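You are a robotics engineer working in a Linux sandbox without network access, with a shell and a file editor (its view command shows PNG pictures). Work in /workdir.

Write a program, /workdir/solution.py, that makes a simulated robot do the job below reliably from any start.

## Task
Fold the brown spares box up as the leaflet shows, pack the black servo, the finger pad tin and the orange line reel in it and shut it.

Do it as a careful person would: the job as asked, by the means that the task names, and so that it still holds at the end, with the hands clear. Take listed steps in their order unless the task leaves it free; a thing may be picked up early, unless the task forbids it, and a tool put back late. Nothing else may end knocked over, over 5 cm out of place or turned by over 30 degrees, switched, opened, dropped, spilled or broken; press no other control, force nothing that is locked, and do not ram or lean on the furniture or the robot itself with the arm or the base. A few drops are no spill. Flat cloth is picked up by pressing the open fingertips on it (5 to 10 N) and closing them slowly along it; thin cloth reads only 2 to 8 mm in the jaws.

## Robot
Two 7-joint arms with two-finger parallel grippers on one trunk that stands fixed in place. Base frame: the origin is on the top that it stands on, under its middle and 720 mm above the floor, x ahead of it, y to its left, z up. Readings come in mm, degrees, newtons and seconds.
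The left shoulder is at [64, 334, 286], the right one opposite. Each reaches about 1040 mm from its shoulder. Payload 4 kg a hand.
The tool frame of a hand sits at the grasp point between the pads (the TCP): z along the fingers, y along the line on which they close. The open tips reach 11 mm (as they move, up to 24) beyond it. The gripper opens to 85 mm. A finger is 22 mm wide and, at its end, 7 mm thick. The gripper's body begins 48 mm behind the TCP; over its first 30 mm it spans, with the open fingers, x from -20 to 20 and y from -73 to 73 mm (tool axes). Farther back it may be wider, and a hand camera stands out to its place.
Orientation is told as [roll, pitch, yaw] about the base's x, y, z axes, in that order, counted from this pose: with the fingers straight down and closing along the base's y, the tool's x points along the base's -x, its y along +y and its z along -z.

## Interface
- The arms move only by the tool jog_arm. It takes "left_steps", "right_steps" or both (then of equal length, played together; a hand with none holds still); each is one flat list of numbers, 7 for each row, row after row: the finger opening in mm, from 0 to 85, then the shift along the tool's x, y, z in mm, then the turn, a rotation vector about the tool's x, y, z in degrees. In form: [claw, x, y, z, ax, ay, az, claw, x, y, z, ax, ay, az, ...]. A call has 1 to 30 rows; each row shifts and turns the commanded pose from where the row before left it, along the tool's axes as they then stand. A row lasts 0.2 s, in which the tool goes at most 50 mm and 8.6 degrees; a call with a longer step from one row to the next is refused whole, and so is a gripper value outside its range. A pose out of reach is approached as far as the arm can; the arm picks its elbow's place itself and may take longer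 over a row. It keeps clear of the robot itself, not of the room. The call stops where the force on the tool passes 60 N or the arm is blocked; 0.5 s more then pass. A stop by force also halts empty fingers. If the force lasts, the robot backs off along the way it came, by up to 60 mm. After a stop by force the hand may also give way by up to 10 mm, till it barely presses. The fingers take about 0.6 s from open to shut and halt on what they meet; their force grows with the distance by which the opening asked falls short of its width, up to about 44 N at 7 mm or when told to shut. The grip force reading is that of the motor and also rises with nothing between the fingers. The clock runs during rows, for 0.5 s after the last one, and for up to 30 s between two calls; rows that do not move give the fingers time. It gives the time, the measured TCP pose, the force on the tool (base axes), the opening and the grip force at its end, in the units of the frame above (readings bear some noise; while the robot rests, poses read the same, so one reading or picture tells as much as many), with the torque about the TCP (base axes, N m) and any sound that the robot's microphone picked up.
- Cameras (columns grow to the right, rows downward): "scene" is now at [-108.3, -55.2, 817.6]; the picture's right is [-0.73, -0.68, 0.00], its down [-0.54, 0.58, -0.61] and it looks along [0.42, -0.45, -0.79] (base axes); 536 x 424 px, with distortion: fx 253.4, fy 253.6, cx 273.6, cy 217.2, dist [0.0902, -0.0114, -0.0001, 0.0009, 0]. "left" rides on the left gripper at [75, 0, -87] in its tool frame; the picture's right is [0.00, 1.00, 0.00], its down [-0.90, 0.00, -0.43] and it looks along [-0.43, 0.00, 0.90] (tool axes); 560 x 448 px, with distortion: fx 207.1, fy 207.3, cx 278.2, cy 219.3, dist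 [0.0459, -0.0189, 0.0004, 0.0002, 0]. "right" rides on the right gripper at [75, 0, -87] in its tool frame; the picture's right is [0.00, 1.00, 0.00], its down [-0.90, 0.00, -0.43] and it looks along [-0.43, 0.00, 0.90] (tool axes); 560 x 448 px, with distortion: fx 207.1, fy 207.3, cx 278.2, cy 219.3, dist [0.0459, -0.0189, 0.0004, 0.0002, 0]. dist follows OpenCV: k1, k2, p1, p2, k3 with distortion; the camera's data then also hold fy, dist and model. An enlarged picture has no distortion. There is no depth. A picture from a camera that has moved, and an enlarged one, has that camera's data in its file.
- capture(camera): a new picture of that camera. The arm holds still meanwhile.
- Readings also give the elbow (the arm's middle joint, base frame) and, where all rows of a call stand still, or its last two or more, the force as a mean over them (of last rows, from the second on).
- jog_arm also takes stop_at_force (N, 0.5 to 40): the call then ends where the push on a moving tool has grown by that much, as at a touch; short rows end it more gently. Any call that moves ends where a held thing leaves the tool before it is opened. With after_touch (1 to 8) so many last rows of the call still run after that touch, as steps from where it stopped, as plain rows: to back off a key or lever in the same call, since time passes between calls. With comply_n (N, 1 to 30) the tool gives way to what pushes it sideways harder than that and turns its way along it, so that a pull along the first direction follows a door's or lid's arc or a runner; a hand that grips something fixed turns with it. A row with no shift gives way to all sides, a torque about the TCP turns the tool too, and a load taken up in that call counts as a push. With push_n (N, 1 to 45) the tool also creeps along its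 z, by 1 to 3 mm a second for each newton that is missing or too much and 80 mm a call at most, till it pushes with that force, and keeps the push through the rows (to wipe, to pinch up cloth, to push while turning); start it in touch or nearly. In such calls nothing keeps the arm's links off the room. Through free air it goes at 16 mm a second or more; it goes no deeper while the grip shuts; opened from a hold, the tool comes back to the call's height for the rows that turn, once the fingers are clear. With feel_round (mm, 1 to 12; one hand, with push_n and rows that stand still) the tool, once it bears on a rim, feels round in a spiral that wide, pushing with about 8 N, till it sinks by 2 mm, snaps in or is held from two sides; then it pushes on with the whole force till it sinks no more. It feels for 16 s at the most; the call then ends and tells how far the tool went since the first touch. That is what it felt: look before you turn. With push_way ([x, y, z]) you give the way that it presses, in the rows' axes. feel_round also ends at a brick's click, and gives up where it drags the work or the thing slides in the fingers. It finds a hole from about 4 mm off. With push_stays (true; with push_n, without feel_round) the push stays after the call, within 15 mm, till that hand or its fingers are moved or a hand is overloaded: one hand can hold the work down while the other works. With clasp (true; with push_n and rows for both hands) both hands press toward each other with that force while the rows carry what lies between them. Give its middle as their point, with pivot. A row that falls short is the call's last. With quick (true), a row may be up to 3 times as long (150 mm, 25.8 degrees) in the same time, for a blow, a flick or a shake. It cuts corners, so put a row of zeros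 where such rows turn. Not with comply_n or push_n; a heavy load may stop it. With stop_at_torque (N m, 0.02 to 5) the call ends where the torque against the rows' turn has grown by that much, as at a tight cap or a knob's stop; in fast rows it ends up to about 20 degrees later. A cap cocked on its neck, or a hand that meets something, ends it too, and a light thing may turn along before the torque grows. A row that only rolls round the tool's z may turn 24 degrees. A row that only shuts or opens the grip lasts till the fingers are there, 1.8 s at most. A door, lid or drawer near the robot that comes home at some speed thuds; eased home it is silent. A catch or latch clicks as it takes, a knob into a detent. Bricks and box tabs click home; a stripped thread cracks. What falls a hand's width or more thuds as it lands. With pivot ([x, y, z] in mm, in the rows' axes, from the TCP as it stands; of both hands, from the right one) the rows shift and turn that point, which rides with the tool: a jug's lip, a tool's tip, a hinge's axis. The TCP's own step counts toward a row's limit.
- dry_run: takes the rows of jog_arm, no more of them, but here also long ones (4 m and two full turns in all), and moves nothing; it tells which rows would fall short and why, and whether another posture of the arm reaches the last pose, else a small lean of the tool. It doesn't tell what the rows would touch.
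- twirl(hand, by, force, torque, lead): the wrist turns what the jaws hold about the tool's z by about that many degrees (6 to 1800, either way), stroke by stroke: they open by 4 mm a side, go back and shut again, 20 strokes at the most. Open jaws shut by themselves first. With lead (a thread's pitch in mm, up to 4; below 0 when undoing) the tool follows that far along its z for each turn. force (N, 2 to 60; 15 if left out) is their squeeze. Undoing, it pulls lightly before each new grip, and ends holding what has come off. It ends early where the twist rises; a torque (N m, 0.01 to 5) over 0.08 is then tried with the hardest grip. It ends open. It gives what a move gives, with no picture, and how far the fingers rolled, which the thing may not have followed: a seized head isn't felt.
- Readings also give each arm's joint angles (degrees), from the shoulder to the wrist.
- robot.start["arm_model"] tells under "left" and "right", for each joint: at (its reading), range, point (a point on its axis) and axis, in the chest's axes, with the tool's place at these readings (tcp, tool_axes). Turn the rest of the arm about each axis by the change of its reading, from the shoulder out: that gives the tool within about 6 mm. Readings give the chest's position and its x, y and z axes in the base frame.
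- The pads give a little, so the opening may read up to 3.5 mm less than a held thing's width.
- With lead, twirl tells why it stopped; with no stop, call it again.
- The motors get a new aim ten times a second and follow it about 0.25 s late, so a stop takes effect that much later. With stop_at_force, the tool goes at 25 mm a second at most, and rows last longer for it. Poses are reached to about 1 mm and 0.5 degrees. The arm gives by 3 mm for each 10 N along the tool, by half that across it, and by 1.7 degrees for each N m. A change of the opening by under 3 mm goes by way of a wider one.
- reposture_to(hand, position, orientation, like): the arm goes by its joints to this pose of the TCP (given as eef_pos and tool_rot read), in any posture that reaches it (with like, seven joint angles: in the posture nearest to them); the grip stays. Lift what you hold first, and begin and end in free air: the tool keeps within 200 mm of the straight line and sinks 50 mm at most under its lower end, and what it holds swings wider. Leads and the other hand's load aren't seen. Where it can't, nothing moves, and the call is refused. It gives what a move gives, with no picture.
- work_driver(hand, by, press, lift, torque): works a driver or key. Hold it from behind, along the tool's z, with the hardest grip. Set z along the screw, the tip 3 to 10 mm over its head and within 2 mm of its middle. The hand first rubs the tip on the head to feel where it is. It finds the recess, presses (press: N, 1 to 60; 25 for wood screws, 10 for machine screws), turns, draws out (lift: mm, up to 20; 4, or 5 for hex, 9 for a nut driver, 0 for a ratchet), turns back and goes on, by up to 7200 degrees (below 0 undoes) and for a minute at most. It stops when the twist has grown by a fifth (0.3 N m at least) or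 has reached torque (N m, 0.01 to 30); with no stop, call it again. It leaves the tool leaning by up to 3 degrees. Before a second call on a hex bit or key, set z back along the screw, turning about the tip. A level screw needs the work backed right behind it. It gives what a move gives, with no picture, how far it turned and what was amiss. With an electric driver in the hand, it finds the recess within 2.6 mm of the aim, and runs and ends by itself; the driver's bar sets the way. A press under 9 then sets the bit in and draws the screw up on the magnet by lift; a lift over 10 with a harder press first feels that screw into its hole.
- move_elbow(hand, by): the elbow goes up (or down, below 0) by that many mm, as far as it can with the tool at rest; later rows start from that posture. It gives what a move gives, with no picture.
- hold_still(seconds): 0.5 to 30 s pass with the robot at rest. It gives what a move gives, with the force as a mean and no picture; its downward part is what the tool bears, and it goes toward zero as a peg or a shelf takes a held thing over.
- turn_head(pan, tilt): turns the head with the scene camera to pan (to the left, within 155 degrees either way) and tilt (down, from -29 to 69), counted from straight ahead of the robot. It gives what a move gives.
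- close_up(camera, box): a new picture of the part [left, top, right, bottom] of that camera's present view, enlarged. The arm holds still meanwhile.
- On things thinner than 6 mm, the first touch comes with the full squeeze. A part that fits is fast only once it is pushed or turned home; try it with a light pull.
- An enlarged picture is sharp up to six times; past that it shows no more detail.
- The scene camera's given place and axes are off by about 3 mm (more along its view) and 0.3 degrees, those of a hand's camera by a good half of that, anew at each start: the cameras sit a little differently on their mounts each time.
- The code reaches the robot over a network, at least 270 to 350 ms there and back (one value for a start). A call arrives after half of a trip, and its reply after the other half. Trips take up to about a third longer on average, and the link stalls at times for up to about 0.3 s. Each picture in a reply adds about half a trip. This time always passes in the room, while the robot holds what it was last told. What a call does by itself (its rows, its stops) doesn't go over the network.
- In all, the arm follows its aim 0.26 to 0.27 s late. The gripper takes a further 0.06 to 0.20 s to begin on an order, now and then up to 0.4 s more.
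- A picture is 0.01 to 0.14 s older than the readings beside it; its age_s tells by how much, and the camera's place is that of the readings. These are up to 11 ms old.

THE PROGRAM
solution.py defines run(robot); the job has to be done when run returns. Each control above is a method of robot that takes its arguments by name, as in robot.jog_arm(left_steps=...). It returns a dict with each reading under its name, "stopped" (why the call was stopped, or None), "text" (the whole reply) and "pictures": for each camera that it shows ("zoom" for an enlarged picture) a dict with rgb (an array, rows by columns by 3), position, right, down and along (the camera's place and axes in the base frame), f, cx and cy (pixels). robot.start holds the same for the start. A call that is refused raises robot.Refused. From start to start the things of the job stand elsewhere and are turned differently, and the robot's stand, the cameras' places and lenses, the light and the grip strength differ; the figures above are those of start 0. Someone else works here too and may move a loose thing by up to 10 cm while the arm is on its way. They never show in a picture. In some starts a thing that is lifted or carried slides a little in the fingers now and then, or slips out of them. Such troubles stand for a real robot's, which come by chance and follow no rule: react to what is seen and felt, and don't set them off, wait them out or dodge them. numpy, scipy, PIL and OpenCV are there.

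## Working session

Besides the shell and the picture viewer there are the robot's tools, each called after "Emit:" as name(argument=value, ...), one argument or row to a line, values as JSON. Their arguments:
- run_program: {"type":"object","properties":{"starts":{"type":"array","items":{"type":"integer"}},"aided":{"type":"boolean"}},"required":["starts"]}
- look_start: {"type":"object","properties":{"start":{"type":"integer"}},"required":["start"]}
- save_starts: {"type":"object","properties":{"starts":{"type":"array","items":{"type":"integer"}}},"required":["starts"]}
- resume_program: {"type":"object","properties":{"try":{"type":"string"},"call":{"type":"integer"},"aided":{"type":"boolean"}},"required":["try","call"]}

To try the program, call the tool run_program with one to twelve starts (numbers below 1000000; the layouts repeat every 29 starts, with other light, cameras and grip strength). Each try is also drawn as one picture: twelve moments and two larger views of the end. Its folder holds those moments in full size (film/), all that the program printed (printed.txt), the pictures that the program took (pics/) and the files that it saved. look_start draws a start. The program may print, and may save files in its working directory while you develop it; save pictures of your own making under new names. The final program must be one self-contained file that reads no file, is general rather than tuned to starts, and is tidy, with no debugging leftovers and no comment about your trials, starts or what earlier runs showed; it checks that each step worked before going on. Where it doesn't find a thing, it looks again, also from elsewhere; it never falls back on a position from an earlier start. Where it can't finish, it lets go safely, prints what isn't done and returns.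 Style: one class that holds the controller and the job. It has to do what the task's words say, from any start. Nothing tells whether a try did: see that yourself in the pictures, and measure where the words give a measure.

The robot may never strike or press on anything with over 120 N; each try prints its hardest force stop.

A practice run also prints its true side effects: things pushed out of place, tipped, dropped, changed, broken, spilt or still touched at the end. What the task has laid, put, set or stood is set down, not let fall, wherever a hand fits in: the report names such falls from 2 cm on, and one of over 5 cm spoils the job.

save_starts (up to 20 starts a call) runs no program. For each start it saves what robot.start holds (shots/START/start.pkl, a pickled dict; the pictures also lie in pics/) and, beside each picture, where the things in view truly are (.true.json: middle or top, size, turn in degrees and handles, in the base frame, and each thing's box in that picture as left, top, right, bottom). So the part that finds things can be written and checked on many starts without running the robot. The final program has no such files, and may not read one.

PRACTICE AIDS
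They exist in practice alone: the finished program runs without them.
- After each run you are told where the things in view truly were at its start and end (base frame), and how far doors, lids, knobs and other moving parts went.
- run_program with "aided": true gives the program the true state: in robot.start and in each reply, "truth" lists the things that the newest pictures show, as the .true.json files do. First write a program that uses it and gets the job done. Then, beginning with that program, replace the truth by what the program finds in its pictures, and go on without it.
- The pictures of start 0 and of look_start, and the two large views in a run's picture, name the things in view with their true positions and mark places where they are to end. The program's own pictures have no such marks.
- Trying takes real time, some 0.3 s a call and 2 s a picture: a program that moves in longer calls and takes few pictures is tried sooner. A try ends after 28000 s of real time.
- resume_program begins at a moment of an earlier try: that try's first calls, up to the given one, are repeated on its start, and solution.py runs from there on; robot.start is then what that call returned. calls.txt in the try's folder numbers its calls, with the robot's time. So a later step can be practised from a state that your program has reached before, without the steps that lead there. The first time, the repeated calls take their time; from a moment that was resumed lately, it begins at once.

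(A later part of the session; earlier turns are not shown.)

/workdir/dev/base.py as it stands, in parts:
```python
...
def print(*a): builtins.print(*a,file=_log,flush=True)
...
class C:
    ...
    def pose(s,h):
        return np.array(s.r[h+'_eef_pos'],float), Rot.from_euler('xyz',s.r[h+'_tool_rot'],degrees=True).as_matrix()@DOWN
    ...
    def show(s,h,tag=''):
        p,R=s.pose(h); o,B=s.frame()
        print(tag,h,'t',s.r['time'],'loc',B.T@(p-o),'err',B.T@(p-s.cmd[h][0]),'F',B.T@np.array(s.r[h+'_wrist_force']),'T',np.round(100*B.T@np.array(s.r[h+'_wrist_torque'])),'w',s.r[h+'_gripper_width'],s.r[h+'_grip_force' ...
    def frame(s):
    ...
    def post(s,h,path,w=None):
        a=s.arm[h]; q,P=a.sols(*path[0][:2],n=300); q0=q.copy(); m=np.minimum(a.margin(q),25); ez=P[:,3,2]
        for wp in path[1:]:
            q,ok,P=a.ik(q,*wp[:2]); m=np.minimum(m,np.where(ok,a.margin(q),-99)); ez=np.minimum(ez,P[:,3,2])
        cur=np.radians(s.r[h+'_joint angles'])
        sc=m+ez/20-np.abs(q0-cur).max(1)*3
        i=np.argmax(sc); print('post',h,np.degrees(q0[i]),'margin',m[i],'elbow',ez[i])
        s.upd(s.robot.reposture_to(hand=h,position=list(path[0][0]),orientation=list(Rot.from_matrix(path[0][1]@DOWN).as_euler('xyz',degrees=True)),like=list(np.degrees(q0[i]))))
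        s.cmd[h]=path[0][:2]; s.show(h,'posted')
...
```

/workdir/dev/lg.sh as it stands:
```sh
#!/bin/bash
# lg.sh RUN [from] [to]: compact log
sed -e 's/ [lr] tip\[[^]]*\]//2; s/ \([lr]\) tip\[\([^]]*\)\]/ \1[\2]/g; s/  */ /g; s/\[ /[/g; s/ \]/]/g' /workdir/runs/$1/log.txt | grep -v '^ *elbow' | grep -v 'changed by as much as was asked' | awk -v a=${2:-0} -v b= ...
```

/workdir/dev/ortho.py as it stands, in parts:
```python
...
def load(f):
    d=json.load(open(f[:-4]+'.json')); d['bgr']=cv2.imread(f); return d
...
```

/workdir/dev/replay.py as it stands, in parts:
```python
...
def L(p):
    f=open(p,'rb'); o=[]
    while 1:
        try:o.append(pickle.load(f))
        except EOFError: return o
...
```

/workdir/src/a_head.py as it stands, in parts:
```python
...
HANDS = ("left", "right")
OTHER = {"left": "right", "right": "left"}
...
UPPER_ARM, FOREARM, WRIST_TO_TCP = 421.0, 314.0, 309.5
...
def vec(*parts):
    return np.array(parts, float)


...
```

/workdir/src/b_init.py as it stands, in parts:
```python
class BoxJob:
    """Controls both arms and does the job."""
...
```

```bash
cd /workdir; for s in 3 0 25 22 26 9 13; do dev/lg.sh 062_start$s | grep -A2 -E 'STEP [RL][BF]E' | grep -v '^--' | sed -E 's/ e\[[^]]*\]//g; s/^[0-9]+ [0-9]+ //; s/hold.*//; s/\. //' | paste - - - | sed -E 's/ F\[[^]]*\]( \|)/\1/g; s/\t/ /g'| cut -c1-190; done
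```

```text
STEP RFE 27 left at [144-99.] -4 [11, -6]  swept: l[44. -58.6 11.5] F[-1 -3 4] | RFE149 RS94  nudged: l[101.4 -72.4 30.4] F[5 -2 0] | RFE84 RS92 
STEP RBE 6 left at [14099.] -175 [9, -3]  swept: l[46.1 62.9 8.3] F[-1 0 5] | RBE154 RS92 LS84 LFE-26  nudged: l[104.9 73.6 30.2] F[10 4 0] | RBE68 | box [-0. -1.] -1.5 
STEP LFE 20 right at [-149-93.] -176 [-2, -29]  swept: r[-53.4 -40.1 12.3] F[0 1 0] | LS82 LFE152  nudged: r[-102.9 -73.8 32.5] F[-6 -1 -2] | LS92 LFE86 
STEP LBE 26 left at [-14197.] 175 [-4, 2]  swept: l[-52.2 56.3 7.7] F[1 -1 -1] | LS82 LBE149  nudged: l[-103.6 67.9 29.] F[-4 -1 0] | LS92 LBE67 
STEP RFE 13 right at [143-95.] -5 [1, -10]  swept: r[58.4 -51.9 9.1] F[0 0 0] | RS82 RFE156  nudged: r[103.5 -71.4 30.3] F[2 -1 0] | RS90 RFE88 
STEP LFE 32 right at [-144-99.] -176 [-11, -6]  swept: r[-46.1 -56.7 11.5] F[1 -2 5] | LS94 LFE150  nudged: r[-102.6 -73.4 31.7] F[-6 1 0] | LS92 LFE85 
STEP RBE 17 left at [14499.] -176 [11, 6]  swept: l[48. 56. 9.8] F[-1 1 3] | RS90 RBE157  nudged: l[100.2 72.9 31.7] F[2 0 1] | RS92 RBE89 
STEP LBE 14 right at [-14099.] 175 [-9, -3]  swept: r[-49.2 63.8 9.3] F[1 0 6] | LS92 LBE158  nudged: r[-102.1 73.2 29.] F[-2 0 1] | LBE71 
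STEP RFE 8 right at [140-99.] -5 [9, 3]  87 STOP jog_arm stopped in row 22 (left hand): the force on the tool passed its limit at 60 N (the readings are from after the  in must_move < sweep_
STEP RFE 16 right at [140-99.] 175 [9, 3]  swept: r[48.6 -61.1 10.5] F[0 -1 10] | RFE128 lid-1 | box [2. 19.] 3.8  nudged: r[104.8 -74.3 29.7] F[7 -2 1] | RFE72 lid0 | box [-0. 16.] 1.8 
STEP LFE 21 right at [-143-95.] -175 [-1, -10]  swept: r[-56. -55.6 8.2] F[0 1 2] | LFE151  nudged: r[-103.9 -74.4 27.1] F[-4 -1 -1] | LFE85 LS92 
STEP RBE 29 left at [14395.] 5 [1, 10]  swept: l[55. 52. 7.] F[0 0 0] | RBE154  nudged: l[102.2 71.6 27.6] F[3 -1 -1] | RBE87 RS92 
STEP LBE 13 left at [-14993.] 176 [-2, 29]  swept: l[-54.2 36.9 10.2] F[0 -1 0] | LS80 LBE155  nudged: l[-101.7 73.5 31.6] F[-4 2 0] | LS92 LBE88 
STEP RFE 23 right at [143-95.] -5 [1, -10]  swept: r[52.8 -53.9 8.3] F[-1 1 2] | RFE151 RS86  nudged: r[101.9 -71.4 29.5] F[3 1 0] | RFE85 RS92 
STEP LFE 34 right at [-143-95.] -175 [-1, -10]  swept: r[-56.2 -54.7 8.] F[0 0 1] | LFE156 LS87  nudged: r[-103.6 -72.1 29.4] F[-2 0 0] | LFE88 LS91 
STEP RBE 27 left at [14694.] -176 [2, 19]  swept: l[53.5 48.1 8.4] F[-1 0 0] | RS82 RBE151  nudged: l[103.7 73.7 31.1] F[7 1 3] | RS92 RBE85 
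STEP LBE 16 right at [-14099.] 175 [-9, -3]  swept: r[-47.9 62.6 8.8] F[1 -1 5] | LS92 LBE155  nudged: r[-103.4 71.8 29.8] F[-7 1 0] | LBE71 
STEP RFE 14 right at [143-95.] -5 [1, -10]  swept: r[54.6 -52.7 8.9] F[0 0 0] | RFE147 RS82  nudged: r[104.4 -70.8 30.1] F[5 -1 1] | RFE83 RS92 
STEP LFE 34 right at [-143-95.] -175 [-1, -10]  swept: r[-55.1 -53.6 8.6] F[1 -1 2] | LFE157 LS87  nudged: r[-102.3 -70.8 29.5] F[0 0 1] | LFE89 
STEP RBE 26 left at [14694.] -176 [2, 19]  swept: l[54.8 48.2 10.7] F[0 1 -1] | RS81 RBE149  nudged: l[103.3 73. 31.6] F[6 1 2] | RS92 RBE84 
STEP LBE 8 right at [-14099.] -5 [-9, -3]  swept: r[-48.2 62.5 9.2] F[0 -1 5] | LS92 LBE151  nudged: r[-105.5 72.7 29.8] F[-10 0 0] | LBE68 
STEP RFE 8 right at [144-99.] 176 [11, -6]  swept: r[48.2 -58.3 10.5] F[-1 -4 6] | RFE158 RS94  nudged: r[102. -72.3 29.6] F[4 0 -1] | RFE90 RS92 
STEP RBE 11 left at [14099.] 5 [9, -3]  swept: l[46.2 63.6 8.8] F[0 1 6] | RS92 RBE153  nudged: l[103.9 72.1 29.9] F[6 3 0] | RBE69 
STEP LFE 8 right at [-140-99.] -175 [-9, 3]  swept: r[-49. -65.7 11.3] F[1 -7 13] | LFE162 LS96 | box [4. 3.] 0.7  nudged: r[-101.2 -72.1 30.3] F[-1 1 0] | LFE74 LS86 | box [4. 2.] 0.7 
STEP LBE 11 right at [-14197.] 175 [-4, 2]  swept: r[-53.5 58.6 7.4] F[0 0 3] | LS92 LBE151  nudged: r[-105.3 72.3 29.4] F[-7 2 1] | LBE69 
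STEP RFE 8 right at [144-99.] 176 [11, -6]  swept: r[46.2 -58. 11.] F[-1 -4 9] | RS94 RFE153  nudged: r[103.2 -72.5 30.1] F[7 -1 0] | RS92 RFE87 
STEP RBE 9 left at [14099.] -175 [9, -3]  swept: l[49.1 63.5 9.] F[0 0 6] | RS92 RBE155  nudged: l[104.3 73.1 30.] F[6 1 0] | RBE70 
```

```bash
cd /workdir; dev/lg.sh 062_start22 140 185 | sed -E 's/ e\[[^]]*\]//2'; echo; dev/lg.sh 062_start22 186 | grep -A14 -m1 'STEP LLW'
```

```text
140 395 . upright: r[1.3 -157.6 33.5] e[1 -5 2] F[0 -8 1] F[0 6 33] | WT61 IW16 FW15 
141 399 . rolled: r[1.4 -67. 63.9] e[1 0 1] F[-1 -1 2] F[0 6 33] | RFE97 FW91 LFE97 
142 404 . opened: r[2.1 -96.3 41.5] e[2 1 2] F[-1 1 6] w64.3/1.6 F[0 6 32] | RFE89 WT92 IW20 FW85 RS90 LFE89 LS90 
145 STOP jog_arm stopped in row 3 (right hand): the held thing left the tool; the commanded pose is now the measured one
146 410 . astride: r[-1.2 -86. 12.5] e[-1 -1 2] F[1 2 2] w33.3/1.6 | WT97 IW53 FW88 
148 412 . pinched: r[-1.7 -95. 14.5] e[-2 -2 2] F[-1 -3 0] w15.0/22.6 | WT74 IW98 RS88 LS88 | box [-1. -5.] 0.2 1 
149 416 . pushed: r[-1.6 -93.4 2.4] e[0 -8 15] F[1 -5 22] w10.8/16.9 | WT69 IW110 FW90 LFE91 
150 418 . let go: r[-1.2 -93.3 12.1] e[-1 0 1] F[0 1 0] w26.0/0.0 | 
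152 423 . top: r[-1.4 -93.9 53.1] e[-1 -7 20] F[0 1 32] | IW108 
155 426 box [389. -364. 64.5] moved 1.7 err [-0.6 -0.2] -0.5 LBE86/71 WT90/70 IW90/108
155 426 . done front wall: | 
 in fold
155 426 . setback: the tabs were not heard to click home: | 
159 451 box [389.5 -364. 64.3] moved 0.9 err [-0.8 -0.7] -0.7 LBE86/71 WT91/70 IW90/108
159 PLAN [389, -342, 60]FW,RLW,LLW,LF,BW,lid cpu 164
159 451 SLIDE right 3 at [91.5 -0. 50.2] z [0. 0. -1.]
162 483 box [389.5 -365. 65.] moved 2.5 err [-0.6 -1.1] 0.0 LBE86/71 WT90/70 IW90/108
168 493 box [386.4 -349.2 60.1] moved 7.7 err [-4.9 -0.8] 0.1 LBE86/71 WT90/70 IW90/108
172 501 box [389.9 -345.7 59.7] moved 5.1 err [-0.7 -2.1] -0.3 LBE84/71 WT90/70 IW90/108
172 501 STEP FW 27 right at [3. -222.] -90 [6, -1] hold [4. 74.] -136 [10, 21]
174 512 . upright: r[-1.1 -114.4 54.6] e[-1 -1 1] F[1 -1 1] F[3 5 33] | RS90 
175 515 . rolled: r[-0.8 -68. 63.1] e[-1 -1 2] F[0 0 0] F[3 4 32] | 
176 520 . opened: r[-1.3 -98.7 42.3] e[-1 -1 1] F[0 0 1] w64.8/0.1 F[2 4 31] | 
179 524 . astride: r[-1.4 -86.5 13.4] e[-1 -1 1] F[0 1 -1] w32.8/0.0 | 
181 528 . pinched: r[-1.5 -93. 15.3] e[-1 0 1] F[0 3 0] w9.3/20.2 | WT71 
182 530 . pushed: r[-1.5 -93.5 3.5] e[1 -8 15] F[1 0 20] w9.3/11.2 | WT81 IW99 click, click
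183 532 . let go: r[-1.6 -94.6 14.4] e[-2 -2 1] F[0 0 0] w26.0/0.0 | 
185 536 . top: r[-2.8 -91. 52.2] e[0 -4 17] F[-2 4 28] | WT86 IW93 

211 598 STEP LLW 18 right at [-152. 222.] 180 [-1, -24] hold [54. 251.] 0 [3, 3]
213 605 . down: r[-151.1 231.4 1.5] e[-2 -1 3] F[0 0 4] e[-5 -6 25] F[3 5 40] | 
214 607 . push: r[-138.4 231.8 1.7] e[-4 -1 2] F[-5 1 1] e[2 -11 23] F[10 0 37] | 
215 608 . push: r[-138.4 231.2 1.5] e[-5 -1 2] F[-9 1 0] e[2 -11 23] F[10 0 37] | 
216 610 . push: r[-138.5 230.8 1.5] e[-5 -2 2] F[-9 0 3] e[1 -11 23] F[11 -1 36] | 
 in feel_edge < feel_edge < pry < fold_flap < fold
216 610 . setback: the card's edge was not felt: | 
221 614 box [390.9 -341.7 60.8] moved 4.1 err [2.2 -0.3] 0.5 LBE86/71
221 PLAN [391, -342, 61]LLW,LF,BW,lid cpu 205
225 637 box [390.9 -342.7 60.8] moved 1.0 err [1.4 -0.8] 0.5 LBE86/71 LLW9/0
225 637 STEP LLW 18 right at [-152. 222.] 180 [-1, -24] hold [54. 251.] 0 [3, 3]
228 644 . down: r[-151.8 231.4 1.3] e[-3 -1 4] F[0 0 8] e[-5 -7 25] F[2 4 39] | 
229 646 . push: r[-139.4 231. 1.3] e[-5 -2 4] F[-6 0 10] e[2 -11 23] F[11 0 39] | 
230 648 . push: r[-138.6 231.1 1.5] e[-5 -2 4] F[-4 0 6] e[2 -11 23] F[10 1 38] | 
231 649 . push: r[-138.3 231. 1.4] e[-5 -2 4] F[-7 1 6] e[2 -11 23] F[11 0 38] | 
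```

```bash
cd /workdir; dev/lg.sh 062_start26 205 236; echo; dev/lg.sh 062_start9 | grep -A45 -m1 'STEP FW' | sed -E 's/ e\[[^]]*\]//2'
```

```text
207 558 box [394. -364. 64.7] moved 1.3 err [0.9 -0.7] 0.2 LBE86/68
207 558 . done left lid wing: | LLW97 
211 568 box [397. -364. 64.9] moved 3.1 err [2.6 -3.4] 0.5 LBE83/68
211 568 STEP LF 22 left at [28. 394.] -90 [12, 1] hold [14. 158.] -87 [-20, -16]
212 572 . down: l[22.3 391.8 0.6] e[-1 0 3] F[2 0 5] e[1 -2 10] F[1 -1 30] | | box [-3. 3.] -0.5 
213 575 . push: l[22.1 383.4 0.5] e[-2 14 -1] F[1 17 6] e[-1 -8 12] F[1 -9 40] | | box [-3. 3.] -0.5 
214 578 . pried: l[21.7 376.7 22.2] e[-4 14 -2] F[1 18 6] e[-1 -8 12] F[1 -9 39] | LF33 | box [-3. 3.] -0.5 
215 584 . upright: l[20.3 338. 27.9] e[-3 2 -1] F[0 3 2] e[-1 -6 12] F[2 -6 36] | LF103 | box [-3. 3.] -0.5 
216 586 . over 108.4: l[21.5 332.8 30.5] e[-2 3 -1] F[0 3 -1] e[-1 -6 12] F[2 -7 38] | LF111 | box [-3. 3.] -0.5 
219 588 box [391. -364. 64.7] moved 6.0 err [0.5 0.2] 0.2 LBE79/68 LF-3/58
219 588 . done lid flap: | LF58 
 in fold
219 588 . setback: the lid flap did not stay folded: | 
223 594 box [393. -365. 64.7] moved 2.2 err [-0.4 -2.2] 0.1 LBE82/68 LF2/58
223 PLAN [372, -328, 59]LF,BW,lid cpu 169
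223 594 SLIDE right 3 at [91.5 45. 50.2] z [0. 0. -1.]
226 614 box [391. -361. 64.3] moved 4.6 err [2.6 1.5] -0.7 LBE85/68 LF0/58
232 624 box [377.7 -330.3 58.4] moved 6.5 err [1.2 -5.5] -0.6 LBE85/68 LF0/58

141 374 STEP FW 28 right at [3. -222.] -90 [6, -1] hold [6. 80.] 0 [13, 1]
143 379 . down: r[-0.7 -220.4 0.1] e[0 -1 3] F[-1 -2 10] F[0 0 36] | 
144 381 . push: r[-0.4 -211. -0.1] e[0 -6 2] F[1 -13 9] F[1 6 38] | 
145 385 . pried: r[-0.2 -201.9 29.] e[0 -6 0] F[-1 -16 6] F[1 7 38] | WT16 IW20 
146 390 . lifted: r[0.2 -178.5 41.9] e[0 0 1] F[0 -4 1] F[1 6 38] | FW4 WT19 IW49 
147 396 . upright: r[0.8 -156.5 33.2] e[1 -2 0] F[0 -7 2] F[1 6 39] | FW13 WT22 IW76 
148 401 . rolled: r[0.2 -68.4 66.3] e[1 0 1] F[0 -2 1] F[1 6 38] | FW91 WT16 IW61 LFE92 LS81 
149 405 . opened: r[-0.1 -99.6 42.7] e[1 0 2] F[1 0 5] w64.4/1.2 F[1 6 38] | FW84 WT19 IW102 LFE89 LS86 
152 410 . astride: r[0.1 -86.1 14.4] e[1 1 3] F[0 2 3] w33.3/0.3 | RS87 FW90 IW130 
154 413 . pinched: r[-1.1 -95.2 12.8] e[-1 -2 -1] F[0 -4 1] w18.0/23.8 | WT38 IW128 LS88 | box [-0. -7.] -0.6 
155 415 . pushed: r[-1.1 -98.2 3.2] e[3 -1 10] F[1 -7 23] w10.0/9.1 | WT58 IW120 | box [-0. -6.] -0.6 
156 417 . let go: r[-1. -97.9 13.2] e[-1 0 1] F[0 3 -1] w26.9/1.5 | WT42 IW114 | box [-0. -14.] 0.4 1 
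158 422 . top: r[-2.8 -104. 45.] e[1 -2 7] F[-1 -8 17] | WT39 IW120 | box [-1. -12.] -0.6 
161 424 box [252.8 107.4 10.3] moved 22.2 err [1. 1.6] 0.3 RBE86/70 LS80/87 LBE85/69 WT90/35 IW90/124
161 424 . done front wall: | WT35 IW124 BW5 lid5 | box [-1. -2.] -0.3 12 
 in fold
161 424 . setback: the tabs were not heard to click home: | | box [-1. -2.] -0.3 12 
165 443 box [251.8 108.4 10.2] moved 1.5 err [-0.2 1.8] 0.2 RBE86/70 LBE86/69 WT90/36 IW90/125
165 PLAN [252, 108, 10]FW,LLW,LF [252, 277, 0]RLW,BW,lid cpu 173
166 STOP jog_arm stopped in row 12 (right hand): the held thing left the tool; the commanded pose is now the measured one
 in must_move < bring < bring < take_up < take_up < roll_front < fold
166 479 . setback: a move ended early (stopped in row 12 (right hand): the held thing left the tool; the commanded pose is now the measured one): | RS85 FW52 WT12 IW76 BW
167 STOP jog_arm stopped in row 1 (right hand): the held thing left the tool; the commanded pose is now the measured one
 in must_move < lift_off
167 480 . setback: a move ended early (stopped in row 1 (right hand): the held thing left the tool; the commanded pose is now the measured one): | | box [37. -93.] -15.3 
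171 481 box [328.3 21.9 -5.3] moved 124.5 err [0.9 -2.7] -0.3 RBE86/70 LBE86/70 FW83/52 WT90/12 IW90/76
171 PLAN [343, -146, 45]FW,RLW,LLW,LF,BW,lid cpu 196
171 481 CARRY black servo [342.5 -280.] 80
174 513 black servo [342.5 -277.5 0.] 100 err [3.5 -0.5] 12 tilt 0
182 531 . set down: l[-239.2 -151. 7.1] e[0 0 0] F[0 0 1] | RLW6 
185 534 black servo [70.5 -189.5 0.] 30 err [0.5 -2.5] 5 tilt 0
185 534 CARRY finger pad tin [220. -302.] 80
189 547 finger pad tin [223.5 -302.5 0.] 0 err [0.5 1.5] -0 tilt 0
196 567 . set down: l[-2. 565.1 4.6] e[0 0 0] F[0 0 2] | 
199 570 finger pad tin [371. 501.5 0.] 0 err [0. 1.5] -0 tilt 0
199 570 CARRY orange line reel [551. -128.] 80
202 580 orange line reel [549.5 -129. 0.] 0 err [0.5 -1.] -0 tilt 0
211 607 . set down: l[116.5 575.1 3.5] e[0 0 0] F[1 0 1] | 
214 611 orange line reel [488.5 499. 0.] 0 err [-1.5 1.] 0 tilt 0
214 611 SLIDE right 11 at [91.5 -45. 50.2] z [0. 0. -1.]
217 618 box [324.8 -6.6 -5.4] moved 28.7 err [-0.3 -31.4] -0.3 RBE86/70 LBE86/70 FW90/52 WT90/12 IW90/76
217 618 SLIDE right 10 at [91.5 -45. 50.2] z [0. 0. -1.]
221 628 box [326.8 -5.6 -5.2] moved 2.4 err [2. -30.2] -0.1 RBE86/70 LBE86/70 FW91/52 WT90/12 IW90/76
227 641 box [343.1 -143.4 43.9] moved 3.8 err [2.2 -28.9] -0.1 RBE86/70 LBE86/70 FW89/51 WT90/12 IW90/76
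237 665 box [337.6 -145.9 44.4] moved 6.2 WIDE err [-2.7 -26.8] 0.4 RBE86/70 LBE86/70 FW75/47 WT91/13 IW90/76
237 665 STEP FW 25 right at [15. -222.] 90 [0, -1] hold [15. 85.] -180 [0, 12]
```

```bash
cd /workdir; for r in $(grep -l 'tuck 0' runs/*/log.txt); do d=$(basename $(dirname $r)); echo "== $d"; dev/lg.sh $d | grep -E 'STEP lid|\. (clamp|tuck|lower|press|done lid:)' | sed -E 's/ e\[[^]]*\]//g; s/^[0-9]+ [0-9]+ //; s/ (RS|LS|RFE|LFE|RBE|LBE|FW|WT|IW)-?[0-9]+//g' | cut -c1-120; done; ls runs | wc -l; cat runs/062_start9/calls.txt | sed -n 150,156p | cut -c1-150
```

```text
== 044_start17
== 045_start17
== 046_start17
STEP lid 5 left at [-8. 365.] 88 [-20, 10] hold [0. -117.] -90 [0, -22]
. clamp: l[0.5 92.5 55.] F[0 1 32] F[0 1 -1] | lid72 BW85 
. tuck 20: r[-0.1 -112.4 56.6] F[0 0 0] | LF62 
. tuck 0: r[0. -93.1 56.2] F[-1 -2 0] | lid70 LF91 
. lower: l[-0.3 91.6 52.] F[-1 -1 23] F[0 0 0] | lid89 BW87 LLW100 LF90 
. press: l[-0.1 91.3 51.7] F[1 -3 22] F[0 0 2] | lid94 LF86 
. done lid: | 
== 047_start21
STEP lid 21 left at [8. 368.] 93 [20, 18] hold [10. -118.] -95 [23, -21]
. clamp: l[0.1 95. 53.7] F[0 0 28] F[0 1 0] | BW88 lid69 
. tuck 20: r[1.1 -110.1 57.7] F[-1 -2 -1] | lid69 LF70 
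. tuck 0: r[0.2 -89.9 57.3] F[0 -2 -1] | lid66 LF100 
. lower: l[0.2 95.3 52.1] F[1 1 18] F[0 0 1] | lid87 LF92 
. press: l[0. 95.8 51.7] F[2 1 17] F[0 -1 2] | lid93 LF86 
. done lid: | 
== 062_start25
STEP lid 25 left at [8. 368.] 93 [20, 18] hold [10. -118.] -95 [23, -21]
. clamp: l[-1.5 94.5 52.3] F[0 -1 24] F[0 0 0] | lid66 
. tuck 20: r[-0.5 -112.4 59.2] F[1 -2 0] | lid65 LF70 
. tuck 0: r[-0.3 -92.5 58.9] F[1 -2 -1] | lid61 LF99 
. lower: l[-0.9 95.5 53.5] F[-1 5 23] F[0 -1 1] | lid72 LLW98 LF66 
. press: l[-0.7 94.7 51.6] F[-1 1 17] F[0 1 9] | lid88 LF5 
. done lid: | BW86 lid75 LF23 
83
150 406.8 s jog_arm
151 408.4 s jog_arm
152 410.1 s jog_arm
153 411.4 s jog_arm
154 413.0 s jog_arm
155 415.4 s jog_arm
156 416.9 s jog_arm
```

```bash
cd /workdir; cat > dev/grips.py <<'E'
import sys,pickle,glob,numpy as np
def calls(run):
    C=[];f=open(f'/workdir/runs/{run}/calls.pkl','rb')
    try:
        while 1: C.append(pickle.load(f))
    except EOFError: pass
    return C
if __name__=='__main__':
  for run in sys.argv[1:]:
    C=calls(run); print('==',run)
    for k,(name,a,b,r) in enumerate(C):
        for h in ('left','right'):
            if h+'_steps' in a and len(a[h+'_steps'])==7 and a[h+'_steps'][0]==0 and b[h+'_gripper_width']>60:
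                s=f"{r['time']:.0f} {h[0]} z{r[h+'_eef_pos'][2]:.0f} lean{np.hypot(*r[h+'_tool_rot'][:2]):.0f} "
                for n2,a2,b2,r2 in C[k:k+6]:
                    s+=f" w{r2[h+'_gripper_width']}/{r2[h+'_grip_force']:.0f}"+(f"[{r2['heard']}]" if r2.get('heard') else '')+('!' if r2.get('stopped') and 'asked' not in r2['stopped'] else '')
                    if r2[h+'_gripper_width']<5 or r2[h+'_gripper_width']>60: break
                print(s)
E
python dev/grips.py 062_start3 062_start15 062_start13 062_start25 062_start0 062_start9 062_start22 062_start26
```

```text
== 062_start3
48 l z27 lean14  w48.5/43 w48.5/43 w48.5/42 w48.5/42 w48.5/42 w48.5/43
75 l z27 lean14  w49.3/43 w49.3/43 w49.3/43 w49.3/44 w49.3/43 w49.3/43
304 l z28 lean0  w41.4/43 w41.4/42 w41.4/43 w41.4/44 w41.4/43 w41.4/43
635 l z28 lean0  w36.0/43 w0.1/29
682 l z28 lean0  w36.4/43 w36.4/43 w36.1/43 w36.1/43 w36.1/42 w36.1/43
714 l z29 lean14  w47.9/43 w47.9/43 w47.9/43 w47.9/42 w47.9/43 w47.9/42
751 l z30 lean14  w49.8/43 w49.8/43 w49.8/43 w49.8/43 w49.8/43 w49.8/42
796 l z30 lean14  w49.8/42 w49.8/43 w49.8/42 w49.8/43 w49.8/42 w70.3/0
824 l z31 lean14  w49.6/43 w49.6/42 w49.6/43 w49.6/42 w49.6/42 w70.2/0
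== 062_start15
53 r z28 lean14  w41.1/35 w0.0/18!
105 r z29 lean14  w41.5/34 w35.7/3 w0.0/26!
== 062_start13
79 l z29 lean14  w40.3/30 w40.3/29 w40.3/29 w40.3/29 w40.3/29 w40.3/29
106 l z43 lean14  w0.0/20
208 l z25 lean0  w49.3/30 w49.3/30 w49.3/30 w48.8/30 w48.8/30 w48.8/30
== 062_start25
47 r z27 lean42  w35.9/42 w35.9/43 w35.9/43 w35.9/42 w35.9/42 w72.1/0
70 r z28 lean28  w0.0/35
662 r z28 lean28  w48.7/43 w48.7/44 w48.7/44 w48.7/44 w48.7/44 w70.5/0
745 r z29 lean14  w39.9/43 w39.9/43 w39.9/44 w39.9/44 w39.9/43 w39.9/44
769 r z32 lean28  w47.6/44 w47.6/44 w47.6/44 w47.6/44 w47.6/43 w69.9/0
795 r z26 lean14  w48.7/44 w48.7/44 w48.7/44 w48.7/44 w48.7/43 w70.7/0
== 062_start0
51 r z26 lean0  w41.6/44 w41.6/43 w41.6/43 w41.6/44 w41.6/44 w71.9/0
261 r z29 lean14  w49.7/44 w49.7/43 w49.7/43 w49.7/44 w49.7/44 w69.7/0
523 r z25 lean0  w40.5/44 w40.5/44 w40.5/44 w40.5/44 w40.5/44 w73.0/0
545 r z28 lean14  w48.3/44 w48.3/44 w48.3/44 w48.3/44 w48.3/43 w70.1/0
572 r z27 lean14  w49.7/44 w49.7/44 w49.7/43 w49.7/44 w49.7/44 w69.9/0
== 062_start9
54 l z26 lean0  w36.4/25 w36.4/25 w36.4/24 w36.4/24 w36.4/25 w36.4/24
83 l z26 lean0  w49.2/25 w49.2/25 w49.2/25 w49.2/25 w49.2/25 w49.2/25
519 l z29 lean14  w38.7/23 w38.0/23 w38.0/23 w38.0/23 w38.0/23 w38.0/23
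553 l z26 lean0  w48.0/25 w48.0/25 w48.0/25 w48.0/25 w48.0/24 w48.0/24
586 l z25 lean0  w49.5/25 w49.5/25 w49.5/25 w49.5/25 w49.5/25 w49.5/25
== 062_start22
49 r z25 lean0  w40.8/30 w40.8/30 w40.8/29 w40.8/30 w40.8/29 w71.8/0
260 r z28 lean14  w48.6/30 w48.6/30 w48.6/30 w48.6/29 w48.6/30 w70.2/0
283 r z27 lean14  w48.8/30 w48.8/30 w48.8/30 w48.8/30 w48.8/30 w48.8/30
== 062_start26
86 r z28 lean0  w41.0/34 w41.0/34 w41.0/34 w41.0/35 w41.0/35 w72.1/0
109 r z27 lean14  w48.9/35 w48.9/35 w48.9/35 w48.9/35 w48.9/35 w48.9/34
134 r z28 lean14  w49.0/35 w49.0/35 w49.0/35 w49.0/35 w49.0/35 w70.5/0
```

```bash
cd /workdir; dev/lg.sh 062_start15; dev/lg.sh 062_start13 20 45;  dev/lg.sh 062_start13 112 140; cat dev/replay.py dev/off.py
```

```text
3 5.6 survey [160. -179. 77.8] [425.5 26.5 0.] {'BS': array([248., -454.]), 'FPT': array([420., -570.]), 'OLR': array([432., -462.])}
 leaflet error [0.5 -0.5] 0.4
3 PLAN [375, -346, 78]RS,LS,RFE,LFE,RBE,LBE,FW,RLW,LLW [393, -325, 67]LF,BW,lid cpu 53
3 6 CARRY black servo [248. -454.] 65
6 41 black servo [244.5 -459.5 0.] 320 err [0.5 -1.5] 4 tilt 0
8 47 black servo [244. -460.5 0.] -40 err [0. -2.5] 4 tilt 0
11 STOP jog_arm stopped in row 3 (right hand): the held thing left the tool; the commanded pose is now the measured one
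 in must_move < carry < carry < park < clear_way < slide_to
11 56 . setback: a move ended early (stopped in row 3 (right hand): the held thing left the tool; the commanded pose is now the measured one): | 
 in check_grip < check_grip < carry_to
11 56 . setback: the black servo is not in the hand: | 
15 57 box [159.5 -180. 78.1] moved 1.6 err [-0.9 -0.9] 0.1 
18 PLAN [362, -326, 78]RS,LS,RFE,LFE,RBE,LBE,FW,RLW,LLW [374, -321, 65]LF,BW,lid cpu 97
18 57 CARRY black servo [244. -474.] 67
20 93 black servo [248. -471. 0.] 304 err [0. -2.] 2 tilt 0
22 98 black servo [248. -472. 0.] 304 err [0. -3.] 2 tilt 0
26 STOP jog_arm stopped in row 2 (right hand): the held thing left the tool; the commanded pose is now the measured one
 in must_move < bring < bring < carry_to < carry < carry < park < clear_way < slide_to
26 107 . setback: a move ended early (stopped in row 2 (right hand): the held thing left the tool; the commanded pose is now the measured one): | 
 in check_grip < check_grip < carry_to
26 107 . setback: the black servo is not in the hand: | 
Not finished, as too many setbacks. Not folded: right side, left side, right front ear, left front ear, right back ear, left back ear, front wall, right lid wing, left li
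END 111.0 cpu 102 [] 
23 90 . set down: l[152.3 -458. 7.1] e[0 0 0] F[0 1 0] | 
26 94 black servo [196.5 -337. 0.] -60 err [0.5 -1.] -1 tilt 0
26 94 CARRY finger pad tin [140. -230.] 80
28 100 finger pad tin [144. -236. 0.] 0 err [1. 1.] 0 tilt 0
 in check_grip < check_grip < carry < carry < park < clear_way < slide_to
30 106 . setback: the finger pad tin is not in the hand: | 
31 STOP jog_arm stopped in row 3 (left hand): the held thing left the tool; the commanded pose is now the measured one
 in must_move < lift_off
31 108 . setback: a move ended early (stopped in row 3 (left hand): the held thing left the tool; the commanded pose is now the measured one): | 
37 113 box [221. 226. -19.5] moved 6.2 WIDE err [-1.6 5.5] -0.5 
40 PLAN [221, 226, -20]RS [211, 174, 1]LS,RFE,RBE [352, -127, 43]LFE,LBE,FW,RLW,LLW,LF,BW,lid cpu 127
45 164 box [219.5 221.5 -19.] moved 5.0 err [-0.8 0.8] 0.0 
45 164 STEP RS 19 left at [164. -60.] 0 [1, 0] hold [-79. -59.] 46 [-16, 2]
113 339 . swept: l[49.1 63.5 9.] e[0 0 2] F[0 0 6] e[0 4 12] F[1 -1 26] | RS92 RBE155 
114 344 . nudged: l[104.3 73.1 30.] e[3 0 0] F[6 1 0] e[1 4 12] F[0 -2 27] | RBE70 
118 348 box [208. 173. 1.3] moved 0.8 err [-1.2 0.] 0.3 RBE86/70
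118 348 . done right back ear: | RS86 
118 348 CARRY black servo [196.5 -337.] 61
122 362 black servo [196.5 -340. 0.] -57 err [0.5 -4.] 2 tilt 0
 in must_move < carry < carry < park < clear_way < slide_to
123 367 . setback: a move ended early (out of reach): | 
130 375 box [210.5 179.5 0.6] moved 7.2 WIDE err [0.5 6.5] -0.4 RBE86/70
130 PLAN [352, -127, 43]LFE,LBE,FW,RLW,LLW,LF,BW,lid cpu 179
130 375 CARRY black servo [196.5 -340.] 61
133 398 black servo [196.5 -340.5 0.] 120 err [0.5 -4.5] -1 tilt 0
 in must_move < carry < carry < park < clear_way < slide_to
134 403 . setback: a move ended early (out of reach): | | box [-0. -7.] 0.4 
Not finished, as too many setbacks. Not folded: left front ear, left back ear, front wall, right lid wing, left lid wing, lid flap, back wall, lid. Not packed: black serv
END 414.9 cpu 183 ['right back ear'] 
"""offline replay of looks: L(path), setup(entry,start) -> job with .views; overlay(j,views,[(q,angles,colour)])"""
import os; os.environ['OMP_NUM_THREADS']=os.environ['OPENBLAS_NUM_THREADS']='1'
import sys; sys.path.insert(0,'/workdir/dev')
from off import *
SH=lambda n: ''.join(w[0] for w in n.split()).upper() if ' ' in n else n
def L(p):
    f=open(p,'rb'); o=[]
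    while 1:
        try:o.append(pickle.load(f))
        except EOFError: return o
def looks(run): return L(glob.glob(f'/workdir/runs/{run}')[0]+'/looks.pkl')
_base={}
def setup(e,s):
    n,kind,shots,state,args,T,tp=e
    if s%29 not in _base: _base[s%29]=pickle.load(open(f'/workdir/shots/{s%29}/start.pkl','rb'))
    j=BoxJob(types.SimpleNamespace(start=_base[s%29])); j.__dict__.update({k:v for k,v in state.items() if k not in('radii',)}); j.aim={h:Aim(*x) for h,x in j.aim.items()}
    j.views=[]; j.pics=[]
    for p,r in shots:
        j.reply=r; p={**p,'rgb':cv2.imdecode(p['rgb'],1)}; j.pics.append(p); j.views.append(j.crop(j.view(p)))
    j.T,j.tp=T,tp; j.true={k:v['now'] for k,v in T.items() if 'now' in v and k in PANELS}
    return j
def overlay(j,models,mask=False):
    out=[]
    for p,v in zip(j.pics,j.views):
        lens=np.array([(p['f'],0,p['cx']),(0,p.get('fy',p['f']),p['cy']),(0,0,1)])
        im=cv2.undistort(p['rgb'],lens,vec(*p.get('dist',(0,)*5)))[...,::-1].copy()
        if mask: im=(im*.45+np.stack([60*(v['card']==0),110*(v['card']<0),140*(v['card']>0)],-1)).astype(np.uint8)
        for q,angles,col in models:
            for name,(R,t) in j.panel_frames(angles).items():
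                o=np.array([(x,y,1.5) for x,y in PANELS[name][3]]); o=np.concatenate([np.linspace(a,b,8) for a,b in zip(o,np.roll(o,-1,0))])
                u,w,d=j.project(v,j.placed([o@R.T+t-85*Y],q)[0]); ok=d>10
                if ok.sum()>1: cv2.polylines(im,[(16*np.c_[u,w][ok]).astype(np.int32)],False,col,1,cv2.LINE_AA,4)
        out.append(cv2.resize(im,(560,448)))
    return np.hstack(out)
import sys,pickle,json,time,types
sys.path.insert(0,'/workdir/dev')
import glob
src=''.join(open(f).read() for f in sorted(glob.glob('/workdir/src/*.py')))
exec(src)
from maps import truth
np.set_printoptions(precision=1,suppress=True,linewidth=200)
def job(s):
    j=BoxJob(types.SimpleNamespace(start=pickle.load(open(f'/workdir/shots/{s}/start.pkl','rb'))))
    j.T=T=truth(s); j.V={c:j.view(p) for c,p in j.robot.start["pictures"].items()}; j.find_table(list(j.V.values()))
    t=T['leaflet']; j.leaflet=(vec(*t['centre'][:2],0),turn(Z,t['yaw']))
    t=T['brown spares box']; j.place=(vec(*t['centre'][:2],0),turn(Z,t['yaw']))
    return j
```

```bash
cd /workdir; cat > /tmp/a.py <<'E'
import sys; sys.path.insert(0,'/workdir/dev')
from replay import *
from grips import calls
S=dict(L('runs/062_start13/states.pkl'))
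C=calls('062_start13')
for name,a,b,r in C:
    if name=='jog_arm' and (102<r['time']<107 or 364<r['time']<369 or 400<r['time']<404):
        for h in HANDS:
            if h+'_steps' in a:
                print(r['time'],h,b[h+'_eef_pos'],r[h+'_eef_pos'],r[h+'_tool_rot'],r[h+'_wrist_force'],r[h+'_joint angles'],r[h+'_elbow'],r['stopped'])
                print('   other',r[OTHER[h]+'_eef_pos'],r[OTHER[h]+'_joint angles']); print('   ',r['text'][:330].replace('\n',' | '))
print(S[29]['aim']['left'][0],S[30]['aim']['left'][0])
E
python /tmp/a.py
```

```text
104.2 left [143.5, -228.1, 103.0] [147.7, -234.7, 34.4] [-0.4, -13.9, -159.8] [-0.6, 2.1, 9.9] [75.6, 51.8, 3.8, 80.4, -22.4, 49.7, -78.5] [148.1, 10.4, 545.5] None
   other [374.7, -395.5, 145.8] [-10.8, 15.6, 1.3, 123.1, -0.4, 41.2, 70.5]
    time: 104.2 | left_eef_pos: [147.7, -234.7, 34.4] | left_tool_rot: [-0.4, -13.9, -159.8] | left_wrist_force: [-0.6, 2.1, 9.9] | left_wrist_torque: [0.39, 0.2, -0.06] | left_gripper_width: 71.5 | left_grip_force: 4.3 | left_joint angles: [75.6, 51.8, 3.8, 80.4, -22.4, 49.7, -78.5] | left_elbow: [148.1, 10.4, 545.5] | right_eef_pos: [374.7, -395.5,
106.0 left [147.7, -234.7, 34.4] [152.3, -239.4, 42.7] [1.0, -14.2, -159.9] [2.8, -0.8, 20.9] [75.1, 50.9, 3.6, 80.7, -22.6, 49.0, -78.1] [150.5, 16.1, 550.4] None
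   other [374.7, -395.5, 145.8] [-10.8, 15.6, 1.3, 123.1, -0.4, 41.2, 70.5]
    time: 106.0 | left_eef_pos: [152.3, -239.4, 42.7] | left_tool_rot: [1.0, -14.2, -159.9] | left_wrist_force: [2.8, -0.8, 20.9] | left_mean force: [0.85, 1.06, 19.0] | left_wrist_torque: [0.07, 0.0, -0.01] | left_gripper_width: 0.0 | left_grip_force: 20.1 | left_joint angles: [75.1, 50.9, 3.6, 80.7, -22.6, 49.0, -78.1] | left_elbow: [150.5, 16.1, 5
366.7 left [201.7, -324.0, 102.1] [202.8, -325.6, 27.8] [-0.3, -0.2, 121.0] [-0.3, -0.3, 0.2] [84.1, 65.9, 18.6, 48.0, -18.0, 68.5, -10.4] [108.4, -52.8, 452.8] None
   other [372.1, -262.6, 306.9] [42.1, 1.9, 31.5, 105.0, -1.0, 73.3, -68.3]
    time: 366.7 | left_eef_pos: [202.8, -325.6, 27.8] | left_tool_rot: [-0.3, -0.2, 121.0] | left_wrist_force: [-0.3, -0.3, 0.2] | left_wrist_torque: [0.04, 0.0, -0.01] | left_gripper_width: 72.6 | left_grip_force: 0.0 | left_joint angles: [84.1, 65.9, 18.6, 48.0, -18.0, 68.5, -10.4] | left_elbow: [108.4, -52.8, 452.8] | right_eef_pos: [372.1, -262.6
368.4 left [202.8, -325.6, 27.8] [202.5, -325.6, 100.0] [-0.3, -0.1, 121.0] [0.3, 0.2, -0.6] [83.8, 61.3, 18.7, 44.3, -16.5, 76.5, -11.5] [108.0, -38.6, 485.0] None
   other [372.1, -262.6, 306.8] [42.1, 1.9, 31.5, 105.0, -1.0, 73.4, -68.3]
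    time: 368.4 | left_eef_pos: [202.5, -325.6, 100.0] | left_tool_rot: [-0.3, -0.1, 121.0] | left_wrist_force: [0.3, 0.2, -0.6] | left_wrist_torque: [-0.01, -0.02, 0.0] | left_gripper_width: 72.6 | left_grip_force: 0.0 | left_joint angles: [83.8, 61.3, 18.7, 44.3, -16.5, 76.5, -11.5] | left_elbow: [108.0, -38.6, 485.0] | right_eef_pos: [372.1, -262.
403.3 left [201.0, -327.9, 99.8] [201.8, -328.6, 26.3] [-0.3, -0.1, 118.2] [-0.2, 0.0, -0.4] [85.6, 66.8, 23.0, 47.1, -22.2, 69.6, -6.1] [94.9, -58.8, 448.6] None
   other [372.1, -262.6, 306.9] [42.1, 1.9, 31.5, 105.0, -1.0, 73.3, -68.3]
    time: 403.3 | left_eef_pos: [201.8, -328.6, 26.3] | left_tool_rot: [-0.3, -0.1, 118.2] | left_wrist_force: [-0.2, 0.0, -0.4] | left_wrist_torque: [-0.01, -0.01, -0.01] | left_gripper_width: 72.6 | left_grip_force: 0.1 | left_joint angles: [85.6, 66.8, 23.0, 47.1, -22.2, 69.6, -6.1] | left_elbow: [94.9, -58.8, 448.6] | right_eef_pos: [372.1, -262.
[ 146.7 -235.    28. ] [ 146.7 -235.    28. ]
```

```bash
cd /workdir; cat > /tmp/a.py <<'E'
import sys,os; sys.path.insert(0,'/workdir/dev')
from replay import *
from grips import calls
rows=[]
for d in sorted(glob.glob('runs/0[456]*')):
    if not os.path.exists(d+'/calls.pkl'): continue
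    run=os.path.basename(d); s=int(run.split('start')[1])%29
    j=BoxJob(types.SimpleNamespace(start=pickle.load(open(f'/workdir/shots/{s}/start.pkl','rb'))))
    try: C=calls(run)
    except Exception as e: continue
    for name,a,b,r in C:
        seg={}
        for h in HANDS:
            j.reply=r; p,R=j.pose(h); e=vec(*r[h+'_elbow']); w=p-WRIST_TO_TCP*R[:,2]; sh=j.shoulder[h]
            seg[h]=dict(base=np.linspace(sh*(1,1,0),sh,12),upper=np.linspace(sh,e,20),fore=np.linspace(e,w,16),wrist=np.linspace(w,p-150*R[:,2],8))
        for h in HANDS:
            for m in('fore','wrist'):
                for o in('base','upper','fore','wrist'):
                    D=np.linalg.norm(seg[h][m][:,None]-seg[OTHER[h]][o],axis=-1); rows.append((m,o,D.min(),run,round(r['time']),h,np.unravel_index(D.argmin(),D.shape)))
for m in('fore','wrist'):
    for o in('base','upper','fore','wrist'):
        x=sorted([r for r in rows if r[:2]==(m,o)],key=lambda r:r[2]); seen=set(); out=[]
        for r in x:
            if r[3] not in seen: seen.add(r[3]); out.append(f"{r[2]:.0f}({r[3][1:3]}s{r[3][9:]}@{r[4]} {int(r[6][0])},{int(r[6][1])})")
        print(m,o,*out[:5])
E
python /tmp/a.py
```

```text
fore base 126(62s3@60 15,11) 128(47s0@151 15,11) 145(46s17@885 15,11) 147(62s13@403 14,11) 154(46s0@92 15,11)
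fore upper 96(46s17@200 15,10) 99(62s0@156 13,9) 102(62s25@830 15,14) 106(62s3@535 15,9) 108(47s9@305 15,7)
fore fore 96(47s21@354 12,8) 108(46s17@820 4,6) 108(62s25@320 15,15) 111(41s17@594 15,7) 124(40s17@601 15,7)
fore wrist 108(62s25@320 15,0) 111(41s17@594 7,0) 116(47s21@655 4,0) 124(40s17@601 7,0) 124(46s17@538 0,0)
wrist base 118(62s13@53 7,10) 124(62s3@60 1,11) 127(47s0@151 1,11) 131(46s17@882 5,11) 135(62s25@228 7,9)
wrist upper 96(46s17@200 0,10) 102(62s25@830 0,14) 106(62s3@535 0,9) 108(47s9@305 0,7) 109(62s0@110 0,8)
wrist fore 108(62s25@320 0,15) 111(41s17@594 0,7) 116(47s21@655 0,4) 124(40s17@601 0,7) 124(46s17@538 0,0)
wrist wrist 108(62s25@320 0,0) 131(47s9@265 0,3) 131(46s17@927 0,6) 132(62s9@242 0,3) 135(47s0@657 7,7)
```

```bash
cd /workdir; cat > /tmp/a.py <<'E'
import sys; sys.path.insert(0,'/workdir/dev')
from replay import *
from grips import calls
S=dict(L('runs/062_start13/states.pkl'))
C=calls('062_start13')
for n in (120,121,122,123,132,133,134): print(n,S[n]['aim']['left'][0])
j=BoxJob(types.SimpleNamespace(start=pickle.load(open(f'/workdir/shots/13/start.pkl','rb'))))
for name,a,b,r in C:
    if name=='jog_arm' and (350<r['time']<369 or 395<r['time']<404) and 'left_steps' in a:
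        j.reply=b; p,R=j.pose('left')
        for row in np.reshape(a['left_steps'],(-1,7)): p=p+R@row[1:4]; R=R@Rotation.from_rotvec(row[4:],degrees=True).as_matrix()
        print(r['time'],p,r['left_eef_pos'],r['left_joint angles'],r['left_elbow'], [ (k,r[k]) for k in r if not k.startswith(('left_','right_','chest','head','time','text'))]); 
print(r['text'][-400:]); print(j.head, j.arm_model['left']['range'])
E
python /tmp/a.py
```

```text
120 [292.5  32.3 157.6]
121 [ 196.5 -337.   101. ]
122 [ 196.5 -337.   101. ]
123 [ 202.8 -325.6   27.8]
132 [ 196.5 -340.   101. ]
133 [ 196.5 -340.   101. ]
134 [ 201.8 -328.6   26.3]
359.2 [292.9  32.3 157.3] [291.8, 32.7, 158.1] [62.9, 23.6, 2.2, 108.6, 13.2, 54.0, 48.4] [144.0, 182.9, 671.2] [('stopped', None), ("left joints allow a turn about the tool's z of", [190.0, -270.0])]
361.9 [ 195.8 -336.6  101.5] [201.7, -324.0, 102.1] [80.8, 60.8, 9.1, 44.0, -7.7, 76.2, -12.4] [120.5, -33.2, 488.3] [('stopped', None), ('left hand out of reach, approached as far as the arm can', 'row 9 (row 9: the arm would meet the other arm; short by 15.0 mm and 2.0 degrees)'), ("left joints allow a turn about the tool's z of", [60.0, -180.0])]
366.7 [ 201.9 -326.2   27.1] [202.8, -325.6, 27.8] [84.1, 65.9, 18.6, 48.0, -18.0, 68.5, -10.4] [108.4, -52.8, 452.8] [('stopped', None), ("left joints allow a turn about the tool's z of", [90.0, -180.0])]
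368.4 [ 202.8 -325.6  100. ] [202.5, -325.6, 100.0] [83.8, 61.3, 18.7, 44.3, -16.5, 76.5, -11.5] [108.0, -38.6, 485.0] [('stopped', None), ("left joints allow a turn about the tool's z of", [60.0, -170.0])]
398.1 [ 196.2 -339.9  101.1] [201.0, -327.9, 99.8] [83.9, 61.7, 18.7, 43.4, -16.5, 77.0, -11.8] [103.4, -40.7, 481.6] [('stopped', None), ('left hand out of reach, approached as far as the arm can', 'row 1 (row 1: the arm would meet the other arm; short by 13.0 mm and 2.0 degrees)'), ("left joints allow a turn about the tool's z of", [0.0, -170.0])]
403.3 [ 201.3 -328.1   24.8] [201.8, -328.6, 26.3] [85.6, 66.8, 23.0, 47.1, -22.2, 69.6, -6.1] [94.9, -58.8, 448.6] [('stopped', None), ("left joints allow a turn about the tool's z of", [90.0, -180.0])]
: [0.9, -0.3, 0.3]
right_wrist_torque: [0.03, 0.04, 0.01]
right_gripper_width: 0.1
right_grip_force: 23.9
right_joint angles: [29.2, 16.9, 36.7, 124.0, -15.1, 43.3, -52.5]
right_elbow: [173.9, -275.1, 688.6]
right joints allow a turn about the tool's z of: [190.0, -330.0]
chest position: [-0.0, 0.0, 285.8]
chest axes: [[1.0, 0.0, 0.0], [0.0, 1.0, 0.0], [0.0, 0.0, 1.0]]
head pan, tilt: [13.1, 62.0]
[-106.1   15.   800. ] [[-175.0, 175.0], [-126.0, 126.0], [-175.0, 175.0], [2.0, 145.0], [-175.0, 175.0], [-117.0, 117.0], [-175.0, 175.0]]
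```

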